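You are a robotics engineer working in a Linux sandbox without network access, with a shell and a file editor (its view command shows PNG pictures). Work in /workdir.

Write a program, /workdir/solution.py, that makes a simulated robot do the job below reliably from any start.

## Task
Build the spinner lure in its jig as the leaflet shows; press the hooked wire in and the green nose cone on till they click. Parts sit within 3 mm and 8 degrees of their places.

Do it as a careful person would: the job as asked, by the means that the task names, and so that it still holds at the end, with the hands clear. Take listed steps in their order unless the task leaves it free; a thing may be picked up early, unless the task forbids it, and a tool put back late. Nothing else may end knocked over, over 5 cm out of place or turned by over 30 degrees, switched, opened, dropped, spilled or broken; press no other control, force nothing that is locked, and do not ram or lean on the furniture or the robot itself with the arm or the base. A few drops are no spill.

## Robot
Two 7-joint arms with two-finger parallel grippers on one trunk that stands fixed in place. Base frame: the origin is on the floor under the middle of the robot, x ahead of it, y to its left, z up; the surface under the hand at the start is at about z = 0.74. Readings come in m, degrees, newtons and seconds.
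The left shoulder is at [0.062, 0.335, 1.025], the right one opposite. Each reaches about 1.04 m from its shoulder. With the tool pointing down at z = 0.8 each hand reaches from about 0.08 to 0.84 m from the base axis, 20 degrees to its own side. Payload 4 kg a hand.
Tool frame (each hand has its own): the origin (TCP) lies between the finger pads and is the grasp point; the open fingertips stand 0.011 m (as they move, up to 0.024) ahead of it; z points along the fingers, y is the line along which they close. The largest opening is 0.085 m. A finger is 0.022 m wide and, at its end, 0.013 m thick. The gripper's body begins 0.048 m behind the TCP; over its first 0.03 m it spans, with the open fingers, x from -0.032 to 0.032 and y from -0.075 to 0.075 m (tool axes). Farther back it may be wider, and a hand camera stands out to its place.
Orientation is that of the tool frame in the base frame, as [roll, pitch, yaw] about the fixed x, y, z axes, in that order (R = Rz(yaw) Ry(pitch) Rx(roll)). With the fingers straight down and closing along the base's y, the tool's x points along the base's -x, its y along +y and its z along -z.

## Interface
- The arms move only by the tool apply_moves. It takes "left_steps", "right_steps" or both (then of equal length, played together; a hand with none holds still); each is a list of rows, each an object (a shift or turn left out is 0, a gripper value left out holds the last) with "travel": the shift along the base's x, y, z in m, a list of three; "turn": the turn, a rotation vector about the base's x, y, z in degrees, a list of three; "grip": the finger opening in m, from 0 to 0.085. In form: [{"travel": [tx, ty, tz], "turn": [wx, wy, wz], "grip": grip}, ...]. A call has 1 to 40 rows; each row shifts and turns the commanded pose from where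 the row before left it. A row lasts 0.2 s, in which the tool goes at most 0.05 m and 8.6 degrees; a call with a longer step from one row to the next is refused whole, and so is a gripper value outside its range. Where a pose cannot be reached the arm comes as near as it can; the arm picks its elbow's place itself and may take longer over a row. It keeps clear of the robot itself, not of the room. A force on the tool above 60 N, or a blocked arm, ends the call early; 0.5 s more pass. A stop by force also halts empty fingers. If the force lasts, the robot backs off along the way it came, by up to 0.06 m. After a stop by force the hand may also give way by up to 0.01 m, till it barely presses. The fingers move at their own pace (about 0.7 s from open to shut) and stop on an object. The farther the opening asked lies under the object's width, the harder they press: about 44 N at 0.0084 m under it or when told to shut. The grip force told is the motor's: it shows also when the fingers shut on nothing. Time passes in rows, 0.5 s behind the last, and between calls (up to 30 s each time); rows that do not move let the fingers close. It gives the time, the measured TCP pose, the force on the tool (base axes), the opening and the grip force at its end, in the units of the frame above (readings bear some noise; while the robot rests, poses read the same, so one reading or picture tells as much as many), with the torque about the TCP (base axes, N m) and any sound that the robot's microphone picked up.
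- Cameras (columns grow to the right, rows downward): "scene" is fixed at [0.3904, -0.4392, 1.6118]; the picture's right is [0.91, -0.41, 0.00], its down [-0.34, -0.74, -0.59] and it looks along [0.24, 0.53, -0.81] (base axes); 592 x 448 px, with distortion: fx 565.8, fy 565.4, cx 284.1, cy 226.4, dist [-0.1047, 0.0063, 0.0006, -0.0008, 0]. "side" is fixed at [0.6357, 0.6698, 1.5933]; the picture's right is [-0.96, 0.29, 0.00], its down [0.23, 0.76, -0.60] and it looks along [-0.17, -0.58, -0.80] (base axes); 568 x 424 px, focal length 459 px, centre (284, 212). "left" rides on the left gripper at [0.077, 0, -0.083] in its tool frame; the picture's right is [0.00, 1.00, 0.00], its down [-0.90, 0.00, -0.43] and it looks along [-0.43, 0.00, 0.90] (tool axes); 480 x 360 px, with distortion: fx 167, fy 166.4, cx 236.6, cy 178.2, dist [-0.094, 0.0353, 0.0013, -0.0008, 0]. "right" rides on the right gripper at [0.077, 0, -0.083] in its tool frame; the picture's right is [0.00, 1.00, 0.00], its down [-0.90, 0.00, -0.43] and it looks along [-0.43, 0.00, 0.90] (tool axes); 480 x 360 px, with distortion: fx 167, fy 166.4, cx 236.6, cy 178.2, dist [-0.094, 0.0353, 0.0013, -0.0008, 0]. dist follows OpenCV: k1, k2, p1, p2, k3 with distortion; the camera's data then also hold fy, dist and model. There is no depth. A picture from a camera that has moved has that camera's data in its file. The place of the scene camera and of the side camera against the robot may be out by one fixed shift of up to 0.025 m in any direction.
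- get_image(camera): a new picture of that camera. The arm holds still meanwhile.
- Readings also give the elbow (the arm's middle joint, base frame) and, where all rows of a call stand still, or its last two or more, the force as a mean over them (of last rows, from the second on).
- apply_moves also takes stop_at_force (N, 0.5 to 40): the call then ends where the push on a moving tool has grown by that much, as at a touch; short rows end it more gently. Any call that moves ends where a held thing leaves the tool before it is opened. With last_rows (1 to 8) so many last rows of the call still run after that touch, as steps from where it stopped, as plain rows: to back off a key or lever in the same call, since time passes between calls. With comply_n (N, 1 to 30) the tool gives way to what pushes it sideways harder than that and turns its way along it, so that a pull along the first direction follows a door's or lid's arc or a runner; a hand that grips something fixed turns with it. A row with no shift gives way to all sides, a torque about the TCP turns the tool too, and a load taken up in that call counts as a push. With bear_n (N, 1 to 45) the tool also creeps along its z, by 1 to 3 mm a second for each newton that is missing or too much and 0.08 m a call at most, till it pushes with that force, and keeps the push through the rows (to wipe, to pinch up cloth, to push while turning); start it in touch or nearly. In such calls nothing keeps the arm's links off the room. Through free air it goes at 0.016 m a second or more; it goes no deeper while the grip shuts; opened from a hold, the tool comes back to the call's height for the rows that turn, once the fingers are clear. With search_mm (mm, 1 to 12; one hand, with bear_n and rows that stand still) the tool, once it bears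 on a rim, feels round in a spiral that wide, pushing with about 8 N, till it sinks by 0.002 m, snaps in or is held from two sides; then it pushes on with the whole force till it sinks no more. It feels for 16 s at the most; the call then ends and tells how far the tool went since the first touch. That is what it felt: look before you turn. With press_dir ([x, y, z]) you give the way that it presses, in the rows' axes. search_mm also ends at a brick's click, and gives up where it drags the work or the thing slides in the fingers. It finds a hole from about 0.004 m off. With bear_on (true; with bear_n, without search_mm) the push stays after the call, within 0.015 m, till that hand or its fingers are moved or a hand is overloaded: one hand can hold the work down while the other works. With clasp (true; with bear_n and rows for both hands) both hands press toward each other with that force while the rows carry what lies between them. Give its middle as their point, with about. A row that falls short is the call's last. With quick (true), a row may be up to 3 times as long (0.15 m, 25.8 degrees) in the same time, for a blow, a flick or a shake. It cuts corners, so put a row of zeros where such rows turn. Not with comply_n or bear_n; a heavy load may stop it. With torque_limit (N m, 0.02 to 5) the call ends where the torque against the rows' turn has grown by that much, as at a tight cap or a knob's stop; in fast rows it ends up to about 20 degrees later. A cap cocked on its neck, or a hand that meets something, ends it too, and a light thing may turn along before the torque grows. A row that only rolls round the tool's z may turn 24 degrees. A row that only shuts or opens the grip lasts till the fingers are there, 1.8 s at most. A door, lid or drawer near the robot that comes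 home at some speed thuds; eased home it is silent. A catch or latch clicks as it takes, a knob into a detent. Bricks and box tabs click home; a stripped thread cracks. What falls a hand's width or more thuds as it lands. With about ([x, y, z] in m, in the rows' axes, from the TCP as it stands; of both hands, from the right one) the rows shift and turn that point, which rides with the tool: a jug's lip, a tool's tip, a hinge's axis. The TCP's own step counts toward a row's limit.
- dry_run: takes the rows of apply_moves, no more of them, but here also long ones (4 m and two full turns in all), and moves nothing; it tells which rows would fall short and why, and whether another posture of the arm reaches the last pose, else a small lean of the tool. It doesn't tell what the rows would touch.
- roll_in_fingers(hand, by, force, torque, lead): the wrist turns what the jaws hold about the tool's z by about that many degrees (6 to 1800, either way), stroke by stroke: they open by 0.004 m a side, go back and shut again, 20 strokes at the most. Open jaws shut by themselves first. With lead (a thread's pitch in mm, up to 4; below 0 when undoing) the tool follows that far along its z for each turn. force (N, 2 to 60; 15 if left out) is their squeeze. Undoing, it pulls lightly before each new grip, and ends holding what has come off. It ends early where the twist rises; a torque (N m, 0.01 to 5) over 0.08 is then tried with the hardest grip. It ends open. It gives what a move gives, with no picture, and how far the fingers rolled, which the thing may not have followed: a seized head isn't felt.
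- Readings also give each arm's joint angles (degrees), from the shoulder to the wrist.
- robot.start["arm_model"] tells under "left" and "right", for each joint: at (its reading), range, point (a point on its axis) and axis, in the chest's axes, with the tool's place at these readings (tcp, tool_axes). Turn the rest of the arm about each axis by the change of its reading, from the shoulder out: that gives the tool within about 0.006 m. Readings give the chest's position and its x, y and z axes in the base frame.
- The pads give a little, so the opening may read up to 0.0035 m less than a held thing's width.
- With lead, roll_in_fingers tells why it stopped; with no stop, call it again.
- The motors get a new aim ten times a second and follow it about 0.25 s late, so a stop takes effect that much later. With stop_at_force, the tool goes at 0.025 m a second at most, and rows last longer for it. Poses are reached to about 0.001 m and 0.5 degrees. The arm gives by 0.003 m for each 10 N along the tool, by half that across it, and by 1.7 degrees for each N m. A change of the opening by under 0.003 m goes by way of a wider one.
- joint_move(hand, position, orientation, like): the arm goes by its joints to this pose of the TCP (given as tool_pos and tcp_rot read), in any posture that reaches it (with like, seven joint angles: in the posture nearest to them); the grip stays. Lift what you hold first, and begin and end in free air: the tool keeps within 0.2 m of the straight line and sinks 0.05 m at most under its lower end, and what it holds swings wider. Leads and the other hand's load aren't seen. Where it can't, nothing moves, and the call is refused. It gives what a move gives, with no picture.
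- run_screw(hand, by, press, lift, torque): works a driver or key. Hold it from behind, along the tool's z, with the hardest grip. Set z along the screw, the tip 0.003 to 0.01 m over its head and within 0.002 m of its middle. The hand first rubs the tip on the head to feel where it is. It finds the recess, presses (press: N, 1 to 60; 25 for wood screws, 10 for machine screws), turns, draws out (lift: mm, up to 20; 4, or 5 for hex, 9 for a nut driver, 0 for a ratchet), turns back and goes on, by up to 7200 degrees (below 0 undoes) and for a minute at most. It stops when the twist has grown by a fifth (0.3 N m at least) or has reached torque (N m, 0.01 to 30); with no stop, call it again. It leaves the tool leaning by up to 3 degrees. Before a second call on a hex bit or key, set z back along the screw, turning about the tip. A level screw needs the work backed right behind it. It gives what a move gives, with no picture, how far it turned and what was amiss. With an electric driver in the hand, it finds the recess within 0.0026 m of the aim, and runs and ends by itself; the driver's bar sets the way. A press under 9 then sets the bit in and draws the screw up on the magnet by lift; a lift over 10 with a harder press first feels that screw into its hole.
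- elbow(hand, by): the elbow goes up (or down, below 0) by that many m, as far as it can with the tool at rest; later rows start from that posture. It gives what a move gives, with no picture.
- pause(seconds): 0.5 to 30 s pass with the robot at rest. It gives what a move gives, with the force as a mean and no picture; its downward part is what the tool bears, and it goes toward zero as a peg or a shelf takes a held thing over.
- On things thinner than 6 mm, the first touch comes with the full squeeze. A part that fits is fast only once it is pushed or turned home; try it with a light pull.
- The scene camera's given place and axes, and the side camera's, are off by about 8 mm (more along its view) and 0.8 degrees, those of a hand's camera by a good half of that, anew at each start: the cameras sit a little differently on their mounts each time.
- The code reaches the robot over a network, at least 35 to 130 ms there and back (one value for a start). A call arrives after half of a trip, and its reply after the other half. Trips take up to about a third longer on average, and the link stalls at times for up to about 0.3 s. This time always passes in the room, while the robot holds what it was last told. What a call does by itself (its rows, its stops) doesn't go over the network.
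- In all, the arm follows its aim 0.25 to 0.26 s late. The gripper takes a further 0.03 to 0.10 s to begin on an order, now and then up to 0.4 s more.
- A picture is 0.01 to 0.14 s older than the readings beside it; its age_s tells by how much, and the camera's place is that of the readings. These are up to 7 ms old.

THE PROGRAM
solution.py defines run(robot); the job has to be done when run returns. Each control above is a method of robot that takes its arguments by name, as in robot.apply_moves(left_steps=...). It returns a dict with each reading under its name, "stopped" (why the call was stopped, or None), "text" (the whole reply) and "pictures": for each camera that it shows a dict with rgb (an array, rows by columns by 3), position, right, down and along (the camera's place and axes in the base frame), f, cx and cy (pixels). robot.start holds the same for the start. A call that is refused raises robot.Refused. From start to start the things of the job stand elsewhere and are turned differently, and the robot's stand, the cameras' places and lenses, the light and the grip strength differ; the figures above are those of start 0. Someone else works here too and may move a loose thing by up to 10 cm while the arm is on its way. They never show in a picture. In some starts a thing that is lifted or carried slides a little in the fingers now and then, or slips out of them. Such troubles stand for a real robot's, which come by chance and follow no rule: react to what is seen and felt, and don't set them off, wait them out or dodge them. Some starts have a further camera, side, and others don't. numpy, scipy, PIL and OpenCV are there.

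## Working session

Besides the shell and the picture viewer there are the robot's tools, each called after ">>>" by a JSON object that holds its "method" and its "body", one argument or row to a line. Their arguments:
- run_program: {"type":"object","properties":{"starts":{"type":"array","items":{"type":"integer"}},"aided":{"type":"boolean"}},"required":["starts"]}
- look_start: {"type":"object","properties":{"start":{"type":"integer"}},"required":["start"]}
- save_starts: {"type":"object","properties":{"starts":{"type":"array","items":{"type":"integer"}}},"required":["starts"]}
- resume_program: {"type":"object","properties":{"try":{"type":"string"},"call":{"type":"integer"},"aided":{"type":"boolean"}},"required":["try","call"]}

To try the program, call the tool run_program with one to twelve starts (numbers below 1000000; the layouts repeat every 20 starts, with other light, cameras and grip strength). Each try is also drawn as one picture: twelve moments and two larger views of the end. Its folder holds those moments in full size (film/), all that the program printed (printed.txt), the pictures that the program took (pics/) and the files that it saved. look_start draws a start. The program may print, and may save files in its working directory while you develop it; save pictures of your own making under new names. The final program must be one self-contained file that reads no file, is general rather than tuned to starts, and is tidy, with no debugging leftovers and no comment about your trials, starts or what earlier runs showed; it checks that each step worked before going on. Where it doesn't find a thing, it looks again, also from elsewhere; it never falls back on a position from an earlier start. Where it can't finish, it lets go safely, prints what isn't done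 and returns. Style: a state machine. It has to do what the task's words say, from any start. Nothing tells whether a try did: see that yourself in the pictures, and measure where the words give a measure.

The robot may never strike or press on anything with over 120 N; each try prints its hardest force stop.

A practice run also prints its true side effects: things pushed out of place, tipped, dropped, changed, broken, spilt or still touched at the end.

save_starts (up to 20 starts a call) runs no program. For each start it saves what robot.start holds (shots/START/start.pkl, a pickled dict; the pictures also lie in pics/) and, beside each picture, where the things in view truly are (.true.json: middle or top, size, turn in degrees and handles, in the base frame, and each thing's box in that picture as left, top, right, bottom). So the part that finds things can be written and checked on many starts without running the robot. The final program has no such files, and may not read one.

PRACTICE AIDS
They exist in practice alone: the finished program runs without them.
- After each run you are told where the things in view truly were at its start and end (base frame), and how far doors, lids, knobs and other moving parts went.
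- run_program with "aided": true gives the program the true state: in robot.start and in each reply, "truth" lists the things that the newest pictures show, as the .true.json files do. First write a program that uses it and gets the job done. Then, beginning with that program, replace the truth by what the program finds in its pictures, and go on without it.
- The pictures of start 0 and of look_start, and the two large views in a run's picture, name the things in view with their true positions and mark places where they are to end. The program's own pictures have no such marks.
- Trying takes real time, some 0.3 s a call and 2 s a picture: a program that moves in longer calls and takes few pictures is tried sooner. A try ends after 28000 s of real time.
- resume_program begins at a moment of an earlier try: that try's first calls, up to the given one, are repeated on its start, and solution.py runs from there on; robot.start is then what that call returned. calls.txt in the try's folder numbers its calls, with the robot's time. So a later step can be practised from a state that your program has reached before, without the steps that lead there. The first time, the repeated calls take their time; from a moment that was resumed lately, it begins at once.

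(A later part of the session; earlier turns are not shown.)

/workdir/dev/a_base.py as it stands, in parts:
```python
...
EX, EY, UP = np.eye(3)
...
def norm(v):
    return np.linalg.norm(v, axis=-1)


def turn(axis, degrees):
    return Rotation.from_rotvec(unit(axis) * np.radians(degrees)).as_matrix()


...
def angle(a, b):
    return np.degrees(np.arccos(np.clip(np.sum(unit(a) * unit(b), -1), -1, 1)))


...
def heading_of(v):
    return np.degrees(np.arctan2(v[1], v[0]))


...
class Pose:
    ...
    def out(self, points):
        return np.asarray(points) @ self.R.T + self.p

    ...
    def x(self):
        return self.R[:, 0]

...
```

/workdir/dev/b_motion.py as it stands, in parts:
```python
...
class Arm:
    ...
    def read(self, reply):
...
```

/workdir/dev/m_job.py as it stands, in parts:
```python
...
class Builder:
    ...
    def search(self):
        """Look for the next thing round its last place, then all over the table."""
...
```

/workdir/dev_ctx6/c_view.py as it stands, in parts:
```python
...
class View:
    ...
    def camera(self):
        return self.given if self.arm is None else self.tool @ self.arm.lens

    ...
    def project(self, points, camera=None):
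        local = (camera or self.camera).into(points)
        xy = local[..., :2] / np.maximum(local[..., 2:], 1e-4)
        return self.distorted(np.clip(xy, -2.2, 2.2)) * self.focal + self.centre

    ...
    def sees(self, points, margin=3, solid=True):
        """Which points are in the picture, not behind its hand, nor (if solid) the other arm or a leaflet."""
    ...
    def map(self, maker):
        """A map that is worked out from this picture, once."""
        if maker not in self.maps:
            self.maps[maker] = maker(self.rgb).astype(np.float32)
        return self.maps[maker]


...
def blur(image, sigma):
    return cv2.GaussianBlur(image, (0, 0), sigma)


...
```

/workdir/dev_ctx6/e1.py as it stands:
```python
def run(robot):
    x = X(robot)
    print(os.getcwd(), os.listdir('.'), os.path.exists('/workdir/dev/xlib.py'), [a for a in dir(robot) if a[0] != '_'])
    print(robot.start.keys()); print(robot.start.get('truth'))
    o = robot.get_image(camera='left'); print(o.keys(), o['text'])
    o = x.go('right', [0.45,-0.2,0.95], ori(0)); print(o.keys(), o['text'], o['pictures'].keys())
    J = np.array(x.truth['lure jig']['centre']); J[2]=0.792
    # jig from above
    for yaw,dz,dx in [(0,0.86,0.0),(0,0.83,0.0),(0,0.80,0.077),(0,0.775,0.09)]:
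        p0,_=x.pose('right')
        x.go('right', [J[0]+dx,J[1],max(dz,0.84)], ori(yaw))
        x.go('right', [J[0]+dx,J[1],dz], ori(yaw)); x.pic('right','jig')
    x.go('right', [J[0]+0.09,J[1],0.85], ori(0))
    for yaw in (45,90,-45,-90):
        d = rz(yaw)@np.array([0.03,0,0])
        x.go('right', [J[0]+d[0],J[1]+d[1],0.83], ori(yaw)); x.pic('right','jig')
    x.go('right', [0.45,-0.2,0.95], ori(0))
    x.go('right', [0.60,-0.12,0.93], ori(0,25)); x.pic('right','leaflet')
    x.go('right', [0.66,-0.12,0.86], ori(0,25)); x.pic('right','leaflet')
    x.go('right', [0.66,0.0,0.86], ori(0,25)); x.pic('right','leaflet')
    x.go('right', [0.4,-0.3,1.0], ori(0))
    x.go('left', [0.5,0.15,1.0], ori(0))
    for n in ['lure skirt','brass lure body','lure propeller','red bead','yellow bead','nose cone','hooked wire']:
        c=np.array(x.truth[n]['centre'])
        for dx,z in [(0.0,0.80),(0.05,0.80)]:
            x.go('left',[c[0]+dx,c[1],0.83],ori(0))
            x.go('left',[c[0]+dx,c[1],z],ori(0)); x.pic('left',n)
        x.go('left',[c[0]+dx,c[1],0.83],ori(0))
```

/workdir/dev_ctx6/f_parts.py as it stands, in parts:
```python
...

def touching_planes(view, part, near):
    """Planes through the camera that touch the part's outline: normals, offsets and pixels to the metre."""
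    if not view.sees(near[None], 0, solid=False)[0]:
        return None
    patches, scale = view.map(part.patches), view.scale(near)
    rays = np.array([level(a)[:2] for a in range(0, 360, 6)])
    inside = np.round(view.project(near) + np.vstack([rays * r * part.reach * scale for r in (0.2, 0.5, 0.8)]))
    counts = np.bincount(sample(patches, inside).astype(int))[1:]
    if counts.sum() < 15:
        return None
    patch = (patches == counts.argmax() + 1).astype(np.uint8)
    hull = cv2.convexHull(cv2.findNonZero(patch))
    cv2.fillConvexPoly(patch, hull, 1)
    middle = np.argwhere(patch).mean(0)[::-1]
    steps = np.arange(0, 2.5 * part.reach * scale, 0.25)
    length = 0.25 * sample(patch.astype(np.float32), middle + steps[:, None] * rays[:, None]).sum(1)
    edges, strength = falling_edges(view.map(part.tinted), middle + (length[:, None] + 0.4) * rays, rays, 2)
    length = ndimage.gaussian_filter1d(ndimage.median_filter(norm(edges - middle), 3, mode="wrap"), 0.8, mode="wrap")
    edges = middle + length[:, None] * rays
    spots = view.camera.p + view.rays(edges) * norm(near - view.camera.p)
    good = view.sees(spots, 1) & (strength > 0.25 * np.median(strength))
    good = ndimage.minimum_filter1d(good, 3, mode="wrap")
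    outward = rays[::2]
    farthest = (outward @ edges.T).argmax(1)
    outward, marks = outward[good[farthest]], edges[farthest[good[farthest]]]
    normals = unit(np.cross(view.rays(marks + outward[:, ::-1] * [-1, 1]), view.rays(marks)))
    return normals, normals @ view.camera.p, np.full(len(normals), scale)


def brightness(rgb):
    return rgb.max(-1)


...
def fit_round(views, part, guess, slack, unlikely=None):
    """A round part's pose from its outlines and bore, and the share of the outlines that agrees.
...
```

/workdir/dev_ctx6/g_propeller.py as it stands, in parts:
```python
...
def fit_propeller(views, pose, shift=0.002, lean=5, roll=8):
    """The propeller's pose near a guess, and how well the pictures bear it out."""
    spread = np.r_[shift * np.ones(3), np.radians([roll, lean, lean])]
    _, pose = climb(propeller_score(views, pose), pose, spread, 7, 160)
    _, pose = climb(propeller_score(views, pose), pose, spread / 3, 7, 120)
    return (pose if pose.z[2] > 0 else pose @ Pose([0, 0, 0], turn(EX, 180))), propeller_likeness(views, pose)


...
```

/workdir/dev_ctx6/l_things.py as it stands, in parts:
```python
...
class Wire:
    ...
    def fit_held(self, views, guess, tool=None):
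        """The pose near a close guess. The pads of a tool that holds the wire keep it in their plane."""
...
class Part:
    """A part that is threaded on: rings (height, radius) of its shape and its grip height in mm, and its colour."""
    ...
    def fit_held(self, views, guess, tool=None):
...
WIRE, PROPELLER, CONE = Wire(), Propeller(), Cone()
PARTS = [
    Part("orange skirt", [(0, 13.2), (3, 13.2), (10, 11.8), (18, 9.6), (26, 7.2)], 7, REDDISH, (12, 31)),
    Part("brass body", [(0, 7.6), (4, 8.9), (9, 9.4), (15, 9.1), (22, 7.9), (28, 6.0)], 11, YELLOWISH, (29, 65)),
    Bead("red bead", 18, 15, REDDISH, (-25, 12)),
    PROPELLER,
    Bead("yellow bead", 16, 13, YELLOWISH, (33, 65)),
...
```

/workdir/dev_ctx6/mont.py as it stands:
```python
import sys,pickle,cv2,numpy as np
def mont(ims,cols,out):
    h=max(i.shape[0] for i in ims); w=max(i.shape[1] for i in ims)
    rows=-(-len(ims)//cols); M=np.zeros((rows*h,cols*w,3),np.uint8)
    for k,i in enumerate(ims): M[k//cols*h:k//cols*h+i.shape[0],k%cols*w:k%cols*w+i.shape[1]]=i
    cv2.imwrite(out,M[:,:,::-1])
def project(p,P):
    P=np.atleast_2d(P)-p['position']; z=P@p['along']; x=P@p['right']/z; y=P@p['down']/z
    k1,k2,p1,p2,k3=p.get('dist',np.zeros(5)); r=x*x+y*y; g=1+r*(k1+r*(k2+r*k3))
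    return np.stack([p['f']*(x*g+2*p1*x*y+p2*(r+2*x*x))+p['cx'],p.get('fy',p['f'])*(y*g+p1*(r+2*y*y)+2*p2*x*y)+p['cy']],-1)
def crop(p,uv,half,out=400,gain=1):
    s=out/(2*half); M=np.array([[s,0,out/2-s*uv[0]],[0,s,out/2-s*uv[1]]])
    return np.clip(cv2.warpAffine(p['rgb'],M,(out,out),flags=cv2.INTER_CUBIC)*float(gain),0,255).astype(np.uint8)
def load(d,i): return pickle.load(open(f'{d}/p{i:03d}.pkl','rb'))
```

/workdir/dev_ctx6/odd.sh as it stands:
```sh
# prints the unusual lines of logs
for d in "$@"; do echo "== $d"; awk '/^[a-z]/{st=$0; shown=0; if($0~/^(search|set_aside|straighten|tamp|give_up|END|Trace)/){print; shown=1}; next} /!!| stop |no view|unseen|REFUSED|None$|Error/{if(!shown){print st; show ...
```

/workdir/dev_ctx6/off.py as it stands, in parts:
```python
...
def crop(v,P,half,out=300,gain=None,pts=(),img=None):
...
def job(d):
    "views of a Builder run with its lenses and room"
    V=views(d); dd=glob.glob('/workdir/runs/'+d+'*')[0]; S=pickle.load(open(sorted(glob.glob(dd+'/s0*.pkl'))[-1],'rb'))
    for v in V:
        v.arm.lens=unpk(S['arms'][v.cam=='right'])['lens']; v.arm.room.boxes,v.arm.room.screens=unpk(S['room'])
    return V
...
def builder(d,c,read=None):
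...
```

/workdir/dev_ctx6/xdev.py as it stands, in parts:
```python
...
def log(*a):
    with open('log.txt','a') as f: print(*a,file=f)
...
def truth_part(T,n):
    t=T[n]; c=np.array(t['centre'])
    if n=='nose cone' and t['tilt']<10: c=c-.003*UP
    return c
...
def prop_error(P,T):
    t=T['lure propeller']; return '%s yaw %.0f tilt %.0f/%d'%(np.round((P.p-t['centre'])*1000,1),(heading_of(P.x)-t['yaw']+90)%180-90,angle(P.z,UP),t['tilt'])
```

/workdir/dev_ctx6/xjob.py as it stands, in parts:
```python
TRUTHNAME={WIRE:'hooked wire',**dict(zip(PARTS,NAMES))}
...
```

```bash
cd /workdir/runs; awk '/^locate:yellow/{p=1} p' 026_start51/log.txt | sed 's/ cpu[0-9]*//; s/yellow bead/yb/' | cut -c1-140 | head -130
```

```text
locate:yb c470 p100 t921
  at [-0.4  0.5  1.1] tilt 35/84 search
search:yb c475 p102 t931
  places(3) yell [0.4 0.7 0.7] tilt 80/84
locate:yb c482 p105 t945
  at [0.4 0.7 0.7] tilt 80/84 search
search:yb c487 p107 t962
  places(3) yell [0.1 0.7 1.6] tilt 79/84
locate:yb c494 p110 t976
  at [0.1 0.7 1.6] tilt 79/84 search
search:yb c499 p112 t994
  places(3) yell [0.  0.5 1.7] tilt 82/84
locate:yb c506 p115 t1008
  at [0.  0.5 1.7] tilt 82/84 search
search:yb c511 p117 t1025
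  places(3) yell [0.1 0.6 0.8] tilt 82/84
locate:yb c518 p120 t1039
  at [0.1 0.6 0.8] tilt 82/84 search
search:yb c523 p122 t1056
  places(3) yell [ 1.5  0.5 -3. ] tilt 80/84
locate:yb c530 p125 t1070
  at [ 1.5  0.5 -3. ] tilt 80/84 search
search:yb c536 p127 t1089
  places(3) yell None
  places(5) yell [-0.1  0.4  1. ] tilt 32/84 | nose [-3.6 -0.7  1.7] tilt 104/98 yaw -29
locate:yb c556 p135 t1131
  at [-0.1  0.4  1. ] tilt 32/84 search
search:yb c561 p137 t1152
  places(3) yell [-0.1  0.7  1.5] tilt 80/84
locate:yb c568 p140 t1166
  at [-0.1  0.7  1.5] tilt 80/84 search
search:yb c573 p142 t1183
  places(3) yell [0.4 0.5 0.6] tilt 82/84
locate:yb c580 p145 t1197
  at [0.4 0.5 0.6] tilt 82/84 search
search:yb c585 p147 t1215
  places(3) yell [ 0.9  0.5 -1.4] tilt 79/84
locate:yb c592 p150 t1229
  at [ 0.9  0.5 -1.4] tilt 79/84 search
search:yb c598 p152 t1247
  places(3) yell [0.1 0.5 1. ] tilt 83/84
locate:yb c605 p155 t1261
  at [0.1 0.5 1. ] tilt 83/84 search
search:yb c610 p157 t1279
  places(3) yell [0.4 0.6 0.2] tilt 82/84
locate:yb c617 p160 t1293
  at [0.4 0.6 0.2] tilt 82/84 search
search:yb c622 p162 t1311
  places(3) yell [0.5 0.6 0.4] tilt 86/84
locate:yb c629 p165 t1325
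  at [0.5 0.6 0.4] tilt 86/84 search
search:yb c634 p167 t1343
  places(3) yell [0.5 0.6 0. ] tilt 80/84
locate:yb c641 p170 t1357
  at [0.5 0.6 0. ] tilt 80/84 search
search:yb c649 p173 t1380
  places(3) yell [ 0.8  0.5 -1.1] tilt 91/84
locate:yb c656 p176 t1394
  at [ 0.8  0.5 -1.1] tilt 91/84 search
search:yb c662 p178 t1412
  places(3) yell [ 1.1  0.7 -2.5] tilt 90/84
locate:yb c669 p181 t1426
  at [-0.8 -0.5  1.2] tilt 56/84 pick
pick:yb c678 p184 t1451
set_aside:yb c678 p184 t1451
  grasp l cost 1.3 open 32/16 head 10 tilt 45 [-5.  -0.  19.6]
    unseen yb
  !! the yb no longer lies where it was seen
recover:yb c682 p185 t1480
locate:yb c684 p185 t1489
  places(5) yell [-0.6  0.5  0.9] tilt 37/84 | nose [-3.6 -1.   1.5] tilt 101/98 yaw -21
  at [-0.6  0.5  0.9] tilt 37/84 search
search:yb c704 p193 t1533
  places(3) yell [0.4 0.6 0.8] tilt 73/84
locate:yb c711 p196 t1555
  at [0.4 0.6 0.8] tilt 73/84 search
search:yb c717 p198 t1573
  places(3) yell [-0.   0.7  0.8] tilt 83/84
locate:yb c724 p201 t1587
  at [-0.   0.7  0.8] tilt 83/84 search
search:yb c732 p204 t1609
  places(3) yell [ 0.5  0.6 -0.1] tilt 81/84
locate:yb c739 p207 t1623
  at [-0.7 -0.4  0.7] tilt 56/84 pick
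pick:yb c747 p210 t1646
set_aside:yb c747 p210 t1646
  grasp l cost 1.4 open 32/16 head 20 tilt 45 [-5.   0.  19.6]
    unseen yb
  !! the yb no longer lies where it was seen
recover:yb c751 p211 t1668
locate:yb c753 p211 t1678
  at [-0.8 -0.6  0.9] tilt 56/84 pick
pick:yb c762 p214 t1696
set_aside:yb c762 p214 t1696
  grasp l cost 1.4 open 32/16 head 10 tilt 45 [-5.   0.  19.6]
  gap 15.7 [ 0.2 -0.6  0.2]
    l stop  short 10.3 F [0.3 0.3 1. ] load [ 454.4 -120.6  774.9] 
    l stop  short 10.4 F [ 0.5 -0.2  0.6] load [ 454.6 -120.8  775. ] 
  laid [-153.4 -253.8   27. ] tilt 5/84 lean 5
locate:yb c779 p215 t1740
  at [-153.4 -253.8   27. ] tilt 5/84 search
search:yb c786 p217 t1751
  places(3) yell [-0.9 -1.1  1.8] tilt 0/84
locate:yb c794 p220 t1770
  places(5) yell [-0.1  0.9  0.3] tilt 48/84 | nose [-3.5 -1.   1.6] tilt 106/98 yaw -13
  at [-0.3  0.8  0.6] tilt 54/84 pick
pick:yb c813 p228 t1805
  grasp l cost 5.0 open 32/16 head 81 tilt 15 [-8.7  0.  21.3]
  gap 13.1 [ 1.3 -0.3 -0.4]
thread:yb c823 p229 t1833
  shaft 3 [-0.2 -0.2 -0. ] dir 1.2 tilt 0.0 roll 0
  load(3) [ 1.2  0.  -1.1] tilt 33/90 moved [-1.  -0.4 -0.1] [ 3. 33.  5.] gap 13.1
thread:yb c840 p232 t1860
    no view right [ 0.41  -0.202  0.93 ] [40. 52. 64.]
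  shaft 2 [ 0.6 -2.2 -0. ] dir 0.8 tilt 0.0 roll 0
  load(2) [-1.1  0.7 -0.9] tilt 0/83 moved [-1.   0.4  0.8] [0. 0. 0.] gap 13.1
    felt [ 415.1 -208.6  912.1] [ 0.  -0.5  0. ] ('stopped in row 1 (left hand): it sank and bears again, or is held from two sides; the com
    no view right [ 0.411 -0.204  0.93 ] [39. 51. 63.]
  shaft 2 [ 1.4 -3.3 -0. ] dir 0.9 tilt 0.0 roll 0
  load(2) [ 0.1  1.4 -0.6] tilt 0/83 moved [ 0.3  0.3 -0.5] [-0.  0.  0.] gap 13.1
    felt [ 414.9 -209.   912.7] [-1.1  0.6  0. ] ('stopped in row 1 (left hand): it sank and bears again, or is held from two sides; the com
    no view right [ 0.411 -0.205  0.93 ] [39. 51. 63.]
  shaft 2 [ 1.3 -2.8 -0. ] dir 0.8 tilt 0.0 roll 0
  load(2) [-0.8  1.5 -0.9] tilt 0/83 moved [ 0.4  0.2 -0.2] [-0.  0.  0.] gap 13.1
    felt [ 418.7 -209.1  917.9] [ 0.3 -0.7  0.8] ('stopped in row 1 (left hand): it sank and bears again, or is held from two sides; the com
  !! the yb does not go onto the wire
recover:yb c883 p238 t1930
    l stop  short 10.4 F [-0.5  1.   1.2] load [ 494.1 -166.8  775.1] 
    l stop  short 10.4 F [-1.2  1.5  0.5] load [ 494.1 -166.8  775.1] 
  laid [ -15.9 -479.8   27.1] tilt 7/59 lean 7
```

```bash
cd /workdir/runs; awk '/^locate:prop/{p=1} p' 026_start85/log.txt | sed 's/ cpu[0-9]*//; s/:propeller//' | cut -c1-140 | head -70
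```

```text
locate c238 p45 t435
  at [-0.3 -1.  -2. ] yaw -5 tilt 51/85 pick
pick c249 p48 t451
set_aside c249 p48 t451
  grasp l cost 6.1 open 14/3 head 152 tilt 0 [21.1 -0.4 20.6]
  gap 0.7 [0.8 0.8 2.3]
  laid [-0.3 -3.6  2.5] yaw 14 tilt 32/0 lean 32
locate c271 p49 t487
  at [0.4 0.5 0. ] yaw -0 tilt 0/0 pick
pick c280 p51 t501
  grasp l cost 0.1 open 28/12 head 164 tilt 38 [-7.5  0.  20.2]
  gap 12.4 [ 0.8 -0.3 -0.8]
thread c292 p52 t529
  !! the left arm was stopped: stopped (left hand): the held thing left the tool; the commanded pose is now the measured one
recover c293 p52 t533
locate c296 p52 t542
  at [-87.1 -41.8 103.2] yaw -63 tilt 31/95 search
search c301 p54 t552
  places(3) prop [-0.4  3.1 -1.1] yaw -8 tilt 88/95
locate c308 p57 t569
  at [-0.4  3.1 -1.1] yaw -8 tilt 88/95 search
search c321 p60 t588
  places(3) prop [ 0.3  0.4 -4.4] yaw -4 tilt 4/95
locate c330 p63 t611
  at [ 0.3  0.4 -4.4] yaw -4 tilt 4/95 search
search c343 p66 t630
  places(3) prop [ 0.5 -0.  -5. ] yaw -4 tilt 6/95
locate c352 p69 t653
  at [ 0.5 -0.  -5. ] yaw -4 tilt 6/95 search
search c367 p72 t673
  places(3) prop [ 0.6 -0.2 -4.7] yaw -4 tilt 10/95
locate c376 p75 t696
  at [ 0.6 -0.2 -4.7] yaw -4 tilt 10/95 search
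search c391 p78 t716
  places(3) prop [ 0.7  0.4 -2.6] yaw -4 tilt 12/95
locate c400 p81 t740
  at [ 0.7  0.4 -2.6] yaw -4 tilt 12/95 search
search c413 p84 t758
  places(3) prop [ 0.3  0.7 -4.6] yaw -4 tilt 3/95
locate c422 p87 t781
  at [ 0.3  0.7 -4.6] yaw -4 tilt 3/95 search
search c437 p90 t801
  places(3) prop [ 0.4 -0.  -5.9] yaw -5 tilt 5/95
locate c446 p93 t824
  at [ 0.4 -0.  -5.9] yaw -5 tilt 5/95 search
search c461 p96 t845
  places(3) prop [ 0.5  0.5 -4.4] yaw -4 tilt 3/95
locate c474 p99 t888
  at [ 0.5  0.5 -4.4] yaw -4 tilt 3/95 search
search c484 p101 t903
  places(3) prop [ 0.6  0.2 -3.5] yaw -3 tilt 8/95
locate c493 p104 t927
  at [ 0.6  0.2 -3.5] yaw -3 tilt 8/95 search
search c506 p107 t945
  places(3) prop [ 0.2  0.7 -3.6] yaw -3 tilt 3/95
locate c515 p110 t968
  at [ 0.2  0.7 -3.6] yaw -3 tilt 3/95 search
search c530 p113 t989
  places(3) prop [ 0.4  0.  -5.7] yaw -5 tilt 6/95
locate c539 p116 t1012
  at [ 0.4  0.  -5.7] yaw -5 tilt 6/95 search
search c554 p119 t1034
  places(3) prop [ 0.8  0.2 -4.2] yaw -4 tilt 10/95
locate c563 p122 t1058
  at [ 0.8  0.2 -4.2] yaw -4 tilt 10/95 search
search c576 p125 t1077
  places(3) prop [ 0.3  0.6 -4.2] yaw -3 tilt 3/95
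locate c585 p128 t1100
  at [ 0.3  0.6 -4.2] yaw -3 tilt 3/95 search
search c598 p131 t1121
```

```bash
cd /workdir/dev; cat > /tmp/t1.py <<'E'
exec(open('/workdir/dev/off.py').read())
ims=[]
for r,idx,n in (('026_start51',(100,101,105,106,102,103),'yellow bead'),('026_start85',(57,58,59,63,64,65),'lure propeller')):
    V=job(r)
    for i in idx:
        v=V[i]; c=np.array(v.truth[n]['centre']); ims.append(crop(v,c,.045,220)); print(r,i,v.tag,c,np.round(v.camera.p-c,3),v.sees(c[None],3),v.sees(c[None],3,solid=False))
mont(ims,6,'/tmp/m.png')
V=job('026_start51'); mont([np.clip(V[i].rgb*1.3,0,255).astype(np.uint8) for i in (100,101)],2,'/tmp/m2.png')
E
python3 /tmp/t1.py
```

```text
026_start51 100 locate:yellow bead [ 0.67  -0.075  0.748] [-0.085 -0.03   0.108] [ True] [ True]
026_start51 101 locate:yellow bead [ 0.67  -0.075  0.748] [-0.     0.     0.141] [ True] [ True]
026_start51 105 locate:yellow bead [ 0.67  -0.075  0.748] [-0.084 -0.03   0.108] [ True] [ True]
026_start51 106 locate:yellow bead [ 0.67  -0.075  0.748] [0.    0.001 0.141] [ True] [ True]
026_start51 102 search:yellow bead [ 0.67  -0.075  0.748] [-0.     0.021  0.231] [ True] [ True]
026_start51 103 search:yellow bead [ 0.67  -0.075  0.748] [-0.059  0.022  0.224] [ True] [ True]
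026_start85 57 locate:propeller [0.569 0.097 0.747] [-0.017  0.092  0.106] [ True] [ True]
026_start85 58 locate:propeller [0.569 0.097 0.747] [-0.     0.003  0.159] [ True] [ True]
026_start85 59 locate:propeller [0.569 0.097 0.747] [0.035 0.086 0.102] [ True] [ True]
026_start85 63 locate:propeller [0.569 0.097 0.747] [-0.016  0.089  0.103] [ True] [ True]
026_start85 64 locate:propeller [0.569 0.097 0.747] [0.    0.001 0.155] [ True] [ True]
026_start85 65 locate:propeller [0.569 0.097 0.747] [0.036 0.086 0.104] [ True] [ True]
```

View /tmp/m.png

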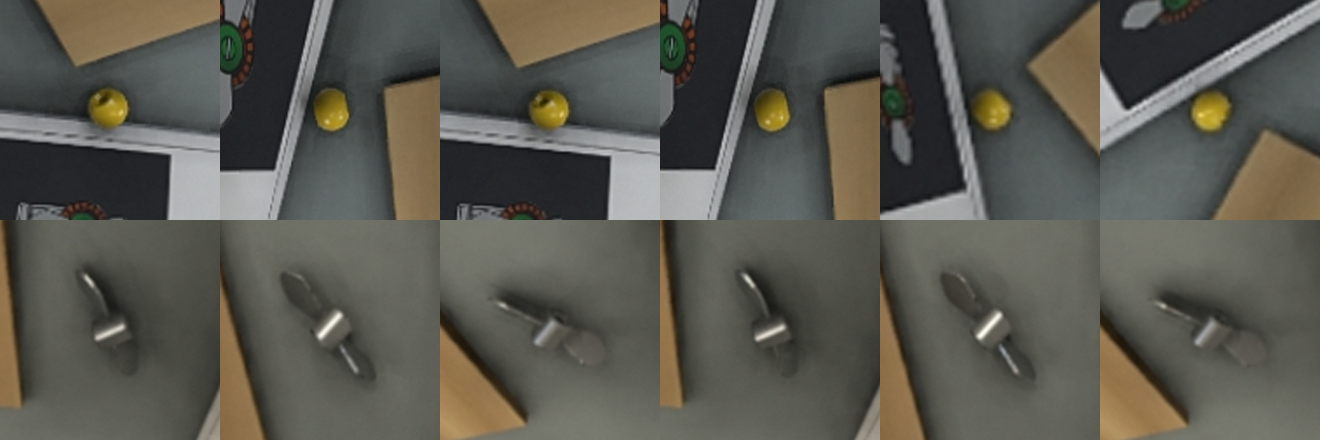

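```bash
cd /workdir/dev; cat > /tmp/t1.py <<'E'
exec(open('/workdir/dev/off.py').read())
V=job('026_start51'); part=PARTS[4]; ims=[]
for idx in ((100,101),(105,106),(181,182,183),(212,213),(214,),(184,),(226,227),(225,226,227)):
    g=[V[i] for i in idx]; c=np.array(g[-1].truth['yellow bead']['centre'])
    P,s=fit_round(g,part,Pose(c),.004); print(idx,g[0].tag,np.round((P.p-c)*1000,1),np.round(P.z,2),round(s,2),g[-1].truth['yellow bead']['tilt'],[None if (t:=touching_planes(v,part,c)) is None else len(t[0]) for v in g])
    if len(ims)<6:
      for v in g[:2]:
        ims.append(crop(v,c,.02,220,img=np.dstack([v.map(part.coloured)*200]*3).astype(np.float32),gain=1))
for i in (100,101,105,106,181,182): v=V[i]; ims.append(crop(v,v.truth['yellow bead']['centre'],.02,220,img=np.dstack([v.map(part.tinted)*4+100]*3),gain=1))
mont(ims,6,'/tmp/m.png')
V=job('026_start85')
for idx in ((57,58,59),(63,64,65),(60,61,62),(45,46,47)):
    g=[V[i] for i in idx]; t=g[-1].truth['lure propeller']; G=Pose(t['centre'],turn(UP,t['yaw']))
    print(idx,[('%s %.2f'%(prop_error(P,g[-1].truth),s)) for roll in (0,45,-45,90) for P,s in [fit_propeller(g,G@Pose([0,0,0],turn(EX,roll)))]])
E
python3 /tmp/t1.py
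```

```text
(100, 101) locate:yellow bead [-0.6 -0.6 -0.2] [ 0.7   0.7  -0.11] 0.6 84 [30, 30]
(105, 106) locate:yellow bead [-0.6 -0.4  0.8] [-0.64 -0.76  0.06] 0.58 84 [30, 30]
(181, 182, 183) locate:yellow bead [-0.8 -0.5  1.2] [-0.8  -0.2   0.56] 0.74 84 [30, 30, 30]
(212, 213) locate:yellow bead [-0.8 -0.6  0.6] [-0.85 -0.06  0.53] 0.8 84 [30, 30]
(214,) set_aside:yellow bead [-1.3  0.  -2.5] [-0.35 -0.93  0.11] 0.93 84 [30]
(184,) set_aside:yellow bead [-0.6  0.3 -0.3] [-0.63  0.78 -0.01] 0.57 84 [30]
(226, 227) locate:yellow bead [0.1 0.9 0.2] [0. 0. 1.] 0.97 84 [30, 30]
(225, 226, 227) locate:yellow bead [0.1 0.9 0.2] [0. 0. 1.] 0.97 84 [None, 30, 30]
(57, 58, 59) ['[-0.9 -0.7  0.4] yaw -4 tilt 34/95 0.31', '[-0.9 -0.5  0.6] yaw -4 tilt 34/95 0.31', '[ 1.8 -1.1 -1.5] yaw -1 tilt 84/95 0.27', '[ 0.9  0.5 -0.9] yaw 0 tilt 78/95 0.30']
(63, 64, 65) ['[-1.  -0.9  0.6] yaw -4 tilt 33/95 0.31', '[-1.  -0.9  0.6] yaw -4 tilt 33/95 0.31', '[ 0.9 -0.3 -1.4] yaw -0 tilt 78/95 0.29', '[ 0.9 -0.3 -1.5] yaw -0 tilt 78/95 0.29']
(60, 61, 62) ['[ 0.3  0.4 -4.7] yaw -4 tilt 5/95 0.38', '[ 0.   0.6 -1.9] yaw -3 tilt 1/95 0.38', '[ 1.2  1.1 -3.3] yaw -2 tilt 31/95 0.35', '[-0.4  0.2 -1. ] yaw 1 tilt 83/95 0.34']
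(45, 46, 47) ['[-1.  -2.   3.7] yaw -2 tilt 28/85 0.35', '[ 0.5  1.5 -1.5] yaw 3 tilt 82/85 0.41', '[-0.3 -1.  -2. ] yaw -5 tilt 52/85 0.42', '[ 0.4  1.4 -1.4] yaw 3 tilt 82/85 0.42']
```

View /tmp/m.png

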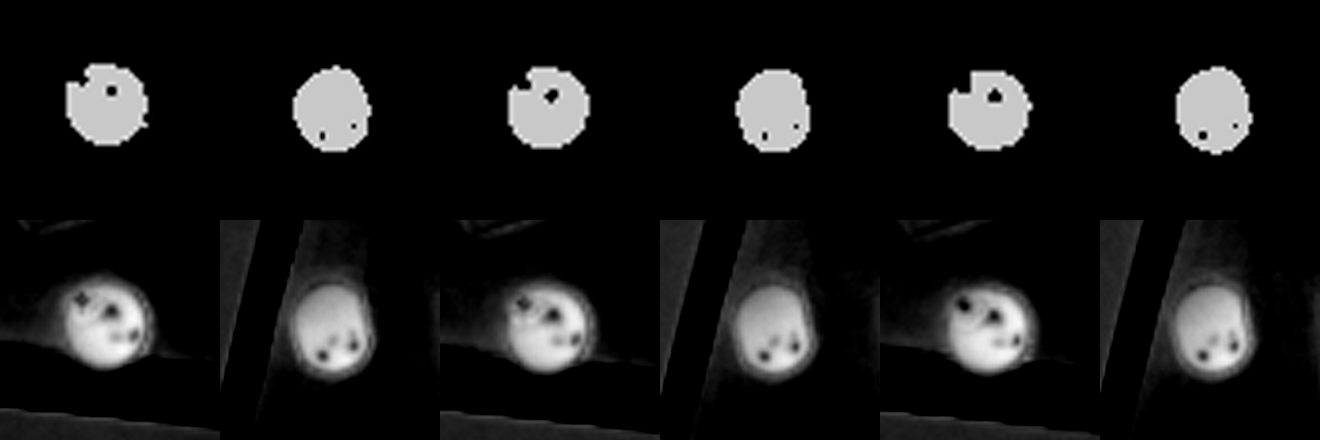

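```bash
cd /workdir/dev; awk '/^recover:yellow bead c883/{p=1} p' ../runs/026_start51/log.txt | sed 's/ cpu[0-9]*//; s/yellow bead/yb/' | cut -c1-140 | head -30; cat > /tmp/t1.py <<'E'
exec(open('/workdir/dev/off.py').read())
for c in (470,556,762,813,883):
    b,T=builder('026_start51',c); print(c,b.board.p,heading_of(b.board.x),T['lure parts board']['centre'],T['lure parts board']['yaw'],T['lure parts board']['tilt'],T['yellow bead']['centre'],b.room.boxes['holder'][0].p)
V=job('026_start51'); mont([np.clip(V[i].rgb*1.3,0,255).astype(np.uint8) for i in (215,216,217,238,239,240)],3,'/tmp/m.png')
E
python3 /tmp/t1.py
```

```text
recover:yb c883 p238 t1930
    l stop  short 10.4 F [-0.5  1.   1.2] load [ 494.1 -166.8  775.1] 
    l stop  short 10.4 F [-1.2  1.5  0.5] load [ 494.1 -166.8  775.1] 
  laid [ -15.9 -479.8   27.1] tilt 7/59 lean 7
locate:yb c896 p238 t1954
  at [ -15.9 -479.8   27.1] tilt 7/59 search
search:yb c903 p240 t1972
  places(3) yell None
  places(5) yell None | nose [-3.  -1.7  1.7] tilt 100/98 yaw -13
    no view left [0.668 0.106 0.74 ] [-180 -160 -140]
  places(13) yell None
  !! the yb is not to be seen
give_up:yb c947 p256 t2056
END t2056 calls 947 pics 256 {'get_image': (256, 141), 'joint_move': (434, 707), 'apply_moves': (257, 296)}
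470 [ 0.4675 -0.0442  0.749 ] 40.749501147649866 [0.469, -0.043, 0.771] -49.0 5 [0.67, -0.075, 0.748] [0.4406 0.0713 0.766 ]
556 [ 0.4676 -0.0439  0.749 ] 40.770664524496866 [0.469, -0.043, 0.771] -49.0 5 [0.67, -0.075, 0.748] [0.4407 0.0715 0.766 ]
762 [ 0.4675 -0.044   0.749 ] 40.72491959619083 [0.469, -0.043, 0.771] -49.0 5 [0.67, -0.075, 0.748] [0.4407 0.0715 0.766 ]
813 [ 0.4679 -0.0445  0.749 ] 40.739645927578884 [0.469, -0.043, 0.771] -49.0 5 [0.608, 0.133, 0.748] [0.4411 0.071  0.766 ]
883 [ 0.4679 -0.0445  0.749 ] 40.739645927578884 [0.469, -0.043, 0.771] -49.0 5 [0.419, -0.21, 0.953] [0.4411 0.071  0.766 ]
```

View /tmp/m.png

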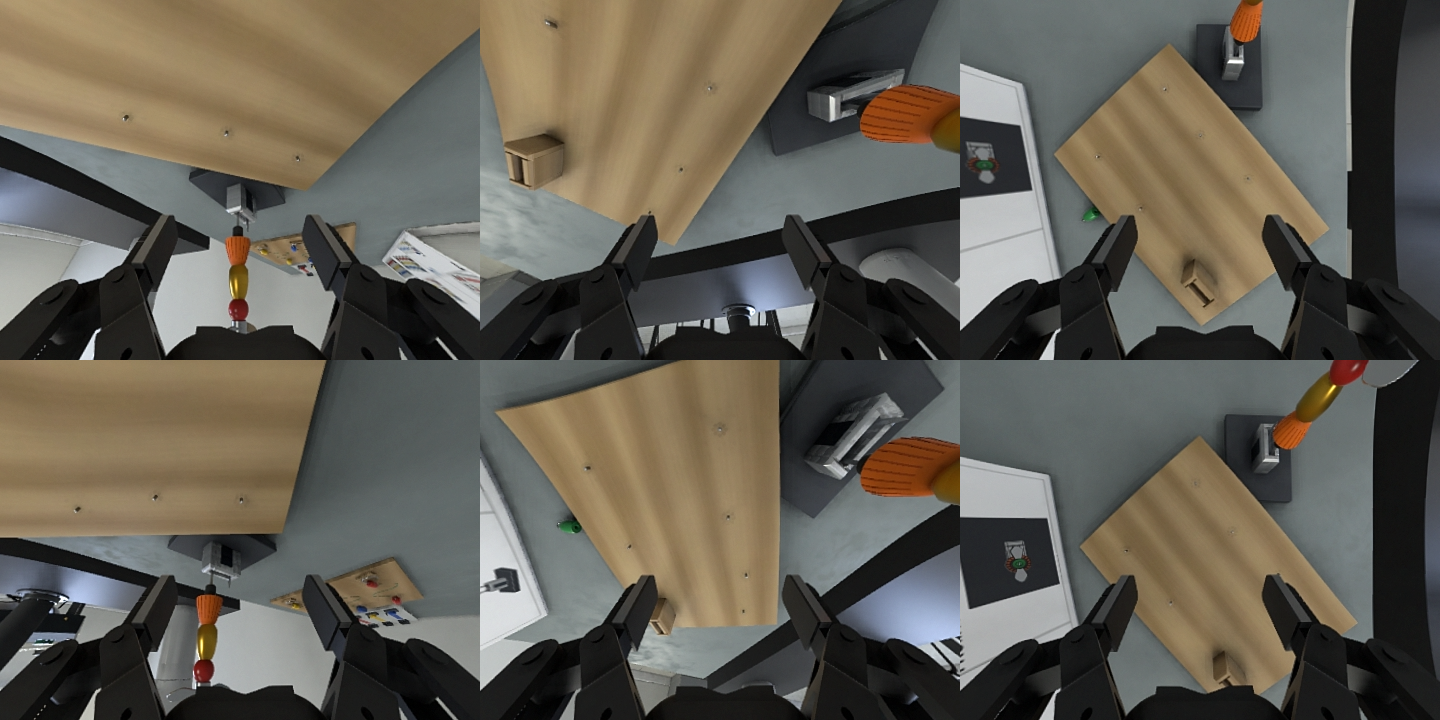

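```bash
cd /workdir/dev; awk '/^insert/{exit} /^locate/{p=1} p' ../runs/026_start83/log.txt | sed 's/ cpu[0-9]*//; s/:hooked wire//' | cut -c1-120; cat > /tmp/t1.py <<'E'
exec(open('/workdir/dev/off.py').read())
V=job('026_start51'); part=PARTS[4]; ims=[]
import re
E=[]
_fe=falling_edges
def falling_edges(*a):
    r=_fe(*a); E.append(r[0]); return r
def sil(P,v):
    Q=np.vstack([P.out([[r*np.cos(a),r*np.sin(a),z] for a in np.linspace(0,6.28,60)]) for z,r in zip(part.levels,part.radii)]); px=v.project(Q).astype(np.float32); return cv2.convexHull(px)[:,0].astype(float)
for idx in ((100,101),(181,182,183)):
    g=[V[i] for i in idx]; t=g[-1].truth['yellow bead']; c=np.array(t['centre']); E.clear(); print(t)
    P,s=fit_round(g,part,Pose(c),.004)
    for v,e in zip(g,E): ims.append(crop(v,c,.014,260,pts=[e,sil(P,v)]))
mont(ims,5,'/tmp/m.png')
G={}
for d in sorted(glob.glob('/workdir/runs/02*')):
    L=open(d+'/log.txt').read().split('\n')
    for i,l in enumerate(L):
        if l.startswith('pick:') and 'grasp' in L[i+1]:
            j=next((x for x in L[i+2:i+6] if x.startswith('  gap')),None)
            if j: G.setdefault(l[5:9]+re.search(r'open \d+/(\d+)',L[i+1])[1],[]).append(float(j.split()[1]))
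for k,v in G.items(): print(k,len(v),np.sort(v)[:6],np.sort(v)[-3:])
E
python3 /tmp/t1.py
```

```text
locate c26 p12 t52
  at [-0.3 -0.9  0.4] dir 0.2 tilt -0.6 roll -8 pick
pick c33 p14 t85
  grasp l cost 0.8 open 19/3 head -91 tilt 0 [-21.9  -0.   16.8]
  gap 2.8 [ 0.2 -0.5  0.2]
hand_over c46 p15 t110
  !! the left arm was stopped: stopped (left hand): the held thing left the tool; the commanded pose is now the measured
recover c47 p15 t114
locate c50 p15 t122
  at [-26.4  13.   57.6] dir -19.8 tilt 1.4 roll -8 search
search c55 p17 t133
  places(3) hook [0.6 0.3 1.1] dir 0.7 tilt -1.7 roll -1
locate c61 p20 t147
  at [ 0.4 -0.7  0. ] dir 0.5 tilt -0.3 roll -0 pick
pick c66 p22 t166
  grasp l cost 1.6 open 19/3 head -72 tilt 0 [59.6  0.  27. ]
  gap 2.6 [ 0.7 -0.4  0.1]
hand_over c78 p23 t182
  !! the hooked wire has left the left hand
recover c89 p26 t207
locate c93 p26 t222
  at [-63.4  69.9 154.4] dir -32.0 tilt -62.1 roll -0 search
search c98 p28 t234
  places(3) hook [ 1.6 -4.1 -6.8] dir -1.0 tilt -1.1 roll -34
locate c105 p31 t248
  at [ 2.2 -1.8 -6.3] dir 1.3 tilt -0.9 roll -47 pick
pick c113 p33 t267
set_aside c113 p33 t267
  grasp r cost 2.9 open 19/3 head -63 tilt 0 [-39.8  -0.   15.9]
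  !! the hooked wire no longer lies where it was seen
recover c117 p34 t285
locate c119 p34 t297
  at [ 1.1 -2.6 -6.8] dir 3.5 tilt -0.4 roll -53 pick
pick c127 p36 t311
set_aside c127 p36 t311
  grasp r cost 3.2 open 19/3 head -63 tilt 0 [-39.7   0.   15.5]
  !! the hooked wire no longer lies where it was seen
recover c131 p37 t329
locate c133 p37 t341
  at [ 1.6 -2.5 -6.6] dir 3.4 tilt -0.5 roll -53 pick
pick c141 p39 t354
set_aside c141 p39 t354
  grasp r cost 3.1 open 19/3 head -63 tilt 0 [-39.7   0.   15.2]
  gap 2.7 [ 0.7 -0.3  0.3]
  laid [ 2.1 -8.8 10. ] dir -7.5 tilt -0.0 roll -54 lean 92
locate c161 p40 t404
  at [ 2.1 -8.8 10. ] dir -7.5 tilt -0.0 roll -54 search
search c165 p42 t413
  places(3) hook [ 1.2 -0.1  2.4] dir -0.3 tilt 0.8 roll -11
locate c172 p45 t432
  at [0.2 0.5 0.4] dir -0.4 tilt 0.5 roll -11 pick
pick c177 p47 t443
  grasp l cost 0.1 open 28/12 head 169 tilt 0 [ 5.  -0.  19.1]
  gap 11.7 [-0.4 -0.8  0.4]
hand_over c185 p48 t466
  !! the hooked wire has left the left hand
recover c195 p51 t486
locate c199 p51 t500
  at [  47.1 -212.4  138.3] dir 103.6 tilt -36.0 roll -9 search
search c204 p53 t512
  places(3) hook [-3.  -0.8  2.5] dir -6.0 tilt -6.7 roll -3
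locate c211 p56 t526
  at [-0.2  1.   1.1] dir 0.3 tilt 0.0 roll -9 pick
pick c217 p58 t538
  grasp l cost 0.1 open 28/12 head -20 tilt 0 [-5.   0.  19.4]
  gap 11.8 [-0.2 -1.   1. ]
hand_over c229 p59 t559
  load(3) [ 0.  -1.5  0.1] dir -2.2 tilt -1.4 roll -7 moved [-0.  -0.2  2.2] [ 0.  1. -0.] gap 11.8
  gap 2.9 [0.2 0.7 0.1]
{'name': 'yellow bead', 'centre': [0.67, -0.075, 0.748], 'size': [0.016, 0.016, 0.013], 'yaw': -40.0, 'tilt': 84, 'foot_top_z': [0.736, 0.76]}
{'name': 'yellow bead', 'centre': [0.67, -0.075, 0.748], 'size': [0.016, 0.016, 0.013], 'yaw': -40.0, 'tilt': 84, 'foot_top_z': [0.736, 0.76]}
hook12 21 [11.3 11.4 11.5 11.6 11.6 11.6] [12.2 12.2 12.4]
oran26 34 [25.  25.1 25.1 25.1 25.1 25.2] [26.1 26.2 26.3]
bras19 37 [18.2 18.3 18.3 18.4 18.4 18.4] [19. 19. 19.]
red 18 36 [17.2 17.3 17.4 17.4 17.4 17.4] [18.  18.  18.2]
prop57 2 [56.1 56.7] [56.1 56.7]
prop12 34 [ 0.2 12.1 12.2 12.2 12.3 12.3] [12.6 12.7 14.3]
yell16 31 [ 0.  13.1 15.  15.  15.1 15.2] [16.2 17.2 17.3]
nose15 30 [14.3 14.3 14.3 14.5 14.5 14.6] [14.9 15.  15. ]
hook3 16 [2.6 2.6 2.6 2.7 2.7 2.7] [2.9 3.  3. ]
```

View /tmp/m.png

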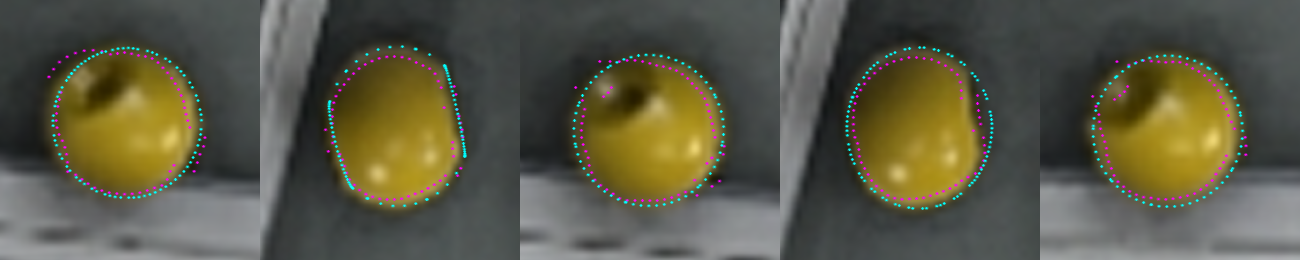

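```bash
cd /workdir/dev; cat > /tmp/t1.py <<'E'
exec(open('/workdir/dev/off.py').read())
import itertools,inspect
D=[];LO=[]
def slim(v): v.read=None; return v
for d in sorted(glob.glob('/workdir/runs/02[01456]_*')):
    r=os.path.basename(d); V=job(r); g=[]; last=None
    for v in V:
        if not v.tag.startswith('thread') or 'prop' in v.tag: g=[]; continue
        g.append(v)
        if v.cam=='left':
            part=next(p for p in PARTS if p.name==v.tag[7:]); t=v.truth[TRUTHNAME[part]]
            if r[:3] in('026','021'): D.append((r,v.i,part,g,Pose(truth_part(v.truth,TRUTHNAME[part])),v.tool,min(t['tilt'],180-t['tilt'])))
            g=[]
    for tag,g in itertools.groupby(V,key=lambda v:v.tag):
        g=list(g)[:3]
        if tag.startswith('locate') and 'prop' not in tag and 'wire' not in tag:
            part=next(p for p in PARTS if p.name==tag[7:]); t=g[-1].truth[TRUTHNAME[part]]; c=truth_part(g[-1].truth,TRUTHNAME[part])
            if all(v.sees(c[None],8)[0] and norm(v.camera.p-c)<.21 for v in g[:2]) and c[2]<.78 and (t['tilt']%180 or r[:3] in('026','021')):
                if r=='026_start51' and g[0].i in range(107,170): continue
                LO.append((r,g[0].i,part,g,c,t['tilt']))
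    for x in D+LO:
        for v in x[3]:
            if v.rgb.dtype!=np.uint8: v.rgb=v.rgb.astype(np.uint8)
    del V
print(len(D),len(LO))
src=open('/workdir/dev/f_parts.py').read(); src=src[src.index('def touching_planes'):src.index('def brightness')]
def test(name,sigma,med):
    exec(src.replace('view.map(part.tinted)','(blur(view.map(part.tinted),%f) if %f else view.map(part.tinted))'%(sigma,sigma)).replace('middle), 3, mode','middle), %d, mode'%med),globals())
    S=[];E=[];bad=[];H=[]
    def fl(g,on):
        for v in g:
            v.rgb=v.rgb.astype(np.float32 if on else np.uint8); v.maps={}; v.free=(None,None)
    for r,i,part,g,c,tilt in LO:
        fl(g,1); P,s=fit_round(g,part,Pose(c),.004); fl(g,0); a=angle(P.z,UP); tt=min(tilt,180-tilt) if part.reversible else tilt
        a=min(a,180-a) if part.reversible else a
        if abs(a-tt)>10: bad.append('%s/%d %s %d/%d'%(r[-2:],i,part.name[:3],a,tt))
        S.append(s); 
        if part is not CONE: E.append(P.p-c)
    for r,i,part,g,G,tool,tilt in D:
        fl(g,1); P=Part.fit_held(part,g,G,tool); fl(g,0); e=None if P is None else round(angle(P.z,UP))
        if e is None or abs(e-tilt)>12: bad.append('H%s/%d %s %s/%d'%(r[-2:],i,part.name[:3],e,tilt))
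        else: H.append(P.p-G.p)
    print(name,'share',np.round(np.percentile(S,[0,3,10,50]),2),'rms',np.round(np.std(E,0)*1000,2),np.round(np.std(H,0)*1000,2),' | '.join(bad),flush=True)
for sigma,med in ((0,3),(0,7),(.7,3),(.7,7),(1.0,5),(1.3,5)): test('%s %s'%(sigma,med),sigma,med)
E
time python3 /tmp/t1.py
```

```text
75 119
0 3 share [0.5  0.61 0.7  0.93] rms [0.39 0.48 0.75] [0.45 0.4  0.57] 20/32 bra 73/90 | 51/181 yel 55/84 | 51/207 yel 55/84 | 51/211 yel 55/84 | 51/220 yel 54/84 | H51/26 ora None/2 | H54/65 yel 13/0 | H58/58 red None/2 | H51/231 yel 33/90 | H51/233 yel 0/83 | H51/235 yel 0/83 | H51/237 yel 0/83
0 7 share [0.5  0.66 0.73 0.93] rms [0.38 0.48 0.76] [0.44 0.44 0.53] 20/32 bra 74/90 | 51/181 yel 55/84 | 51/207 yel 55/84 | 51/211 yel 55/84 | 51/220 yel 54/84 | H51/26 ora None/2 | H54/65 yel 14/0 | H51/231 yel 33/90 | H51/233 yel 0/83 | H51/235 yel 0/83 | H51/237 yel 18/83
0.7 3 share [0.5  0.64 0.73 0.93] rms [0.39 0.48 0.78] [0.45 0.44 0.57] 20/32 bra 75/90 | 51/181 yel 55/84 | 51/207 yel 55/84 | 51/211 yel 55/84 | 51/220 yel 54/84 | H51/231 yel 33/90 | H51/233 yel 0/83 | H51/235 yel 0/83 | H51/237 yel 0/83
0.7 7 share [0.5  0.67 0.75 0.93] rms [0.39 0.48 0.79] [0.45 0.43 0.53] 70/107 nos 79/90 | 20/32 bra 76/90 | 51/181 yel 55/84 | 51/207 yel 55/84 | 51/211 yel 55/84 | 51/220 yel 54/84 | H54/65 yel 14/0 | H51/231 yel 33/90 | H51/233 yel 0/83 | H51/235 yel 0/83 | H51/237 yel 18/83
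1.0 5 share [0.5  0.68 0.76 0.93] rms [0.4  0.47 0.79] [0.45 0.44 0.54] 20/32 bra 76/90 | 51/181 yel 56/84 | 51/207 yel 55/84 | 51/211 yel 55/84 | 51/220 yel 54/84 | H54/65 yel 14/0 | H51/231 yel 36/90 | H51/233 yel 0/83 | H51/235 yel 0/83 | H51/237 yel 0/83 | H84/82 nos None/0
1.3 5 share [0.5  0.68 0.75 0.93] rms [0.4  0.48 0.81] [0.46 0.44 0.54] 70/107 nos 79/90 | 80/87 nos 102/90 | 20/32 bra 77/90 | 51/181 yel 56/84 | 51/207 yel 55/84 | 51/211 yel 55/84 | 51/220 yel 54/84 | H51/231 yel 36/90 | H51/233 yel 0/83 | H51/235 yel 0/83 | H51/237 yel 0/83 | H84/82 nos None/0
real	2m1.874s
user	1m54.616s
sys	0m8.330s
```

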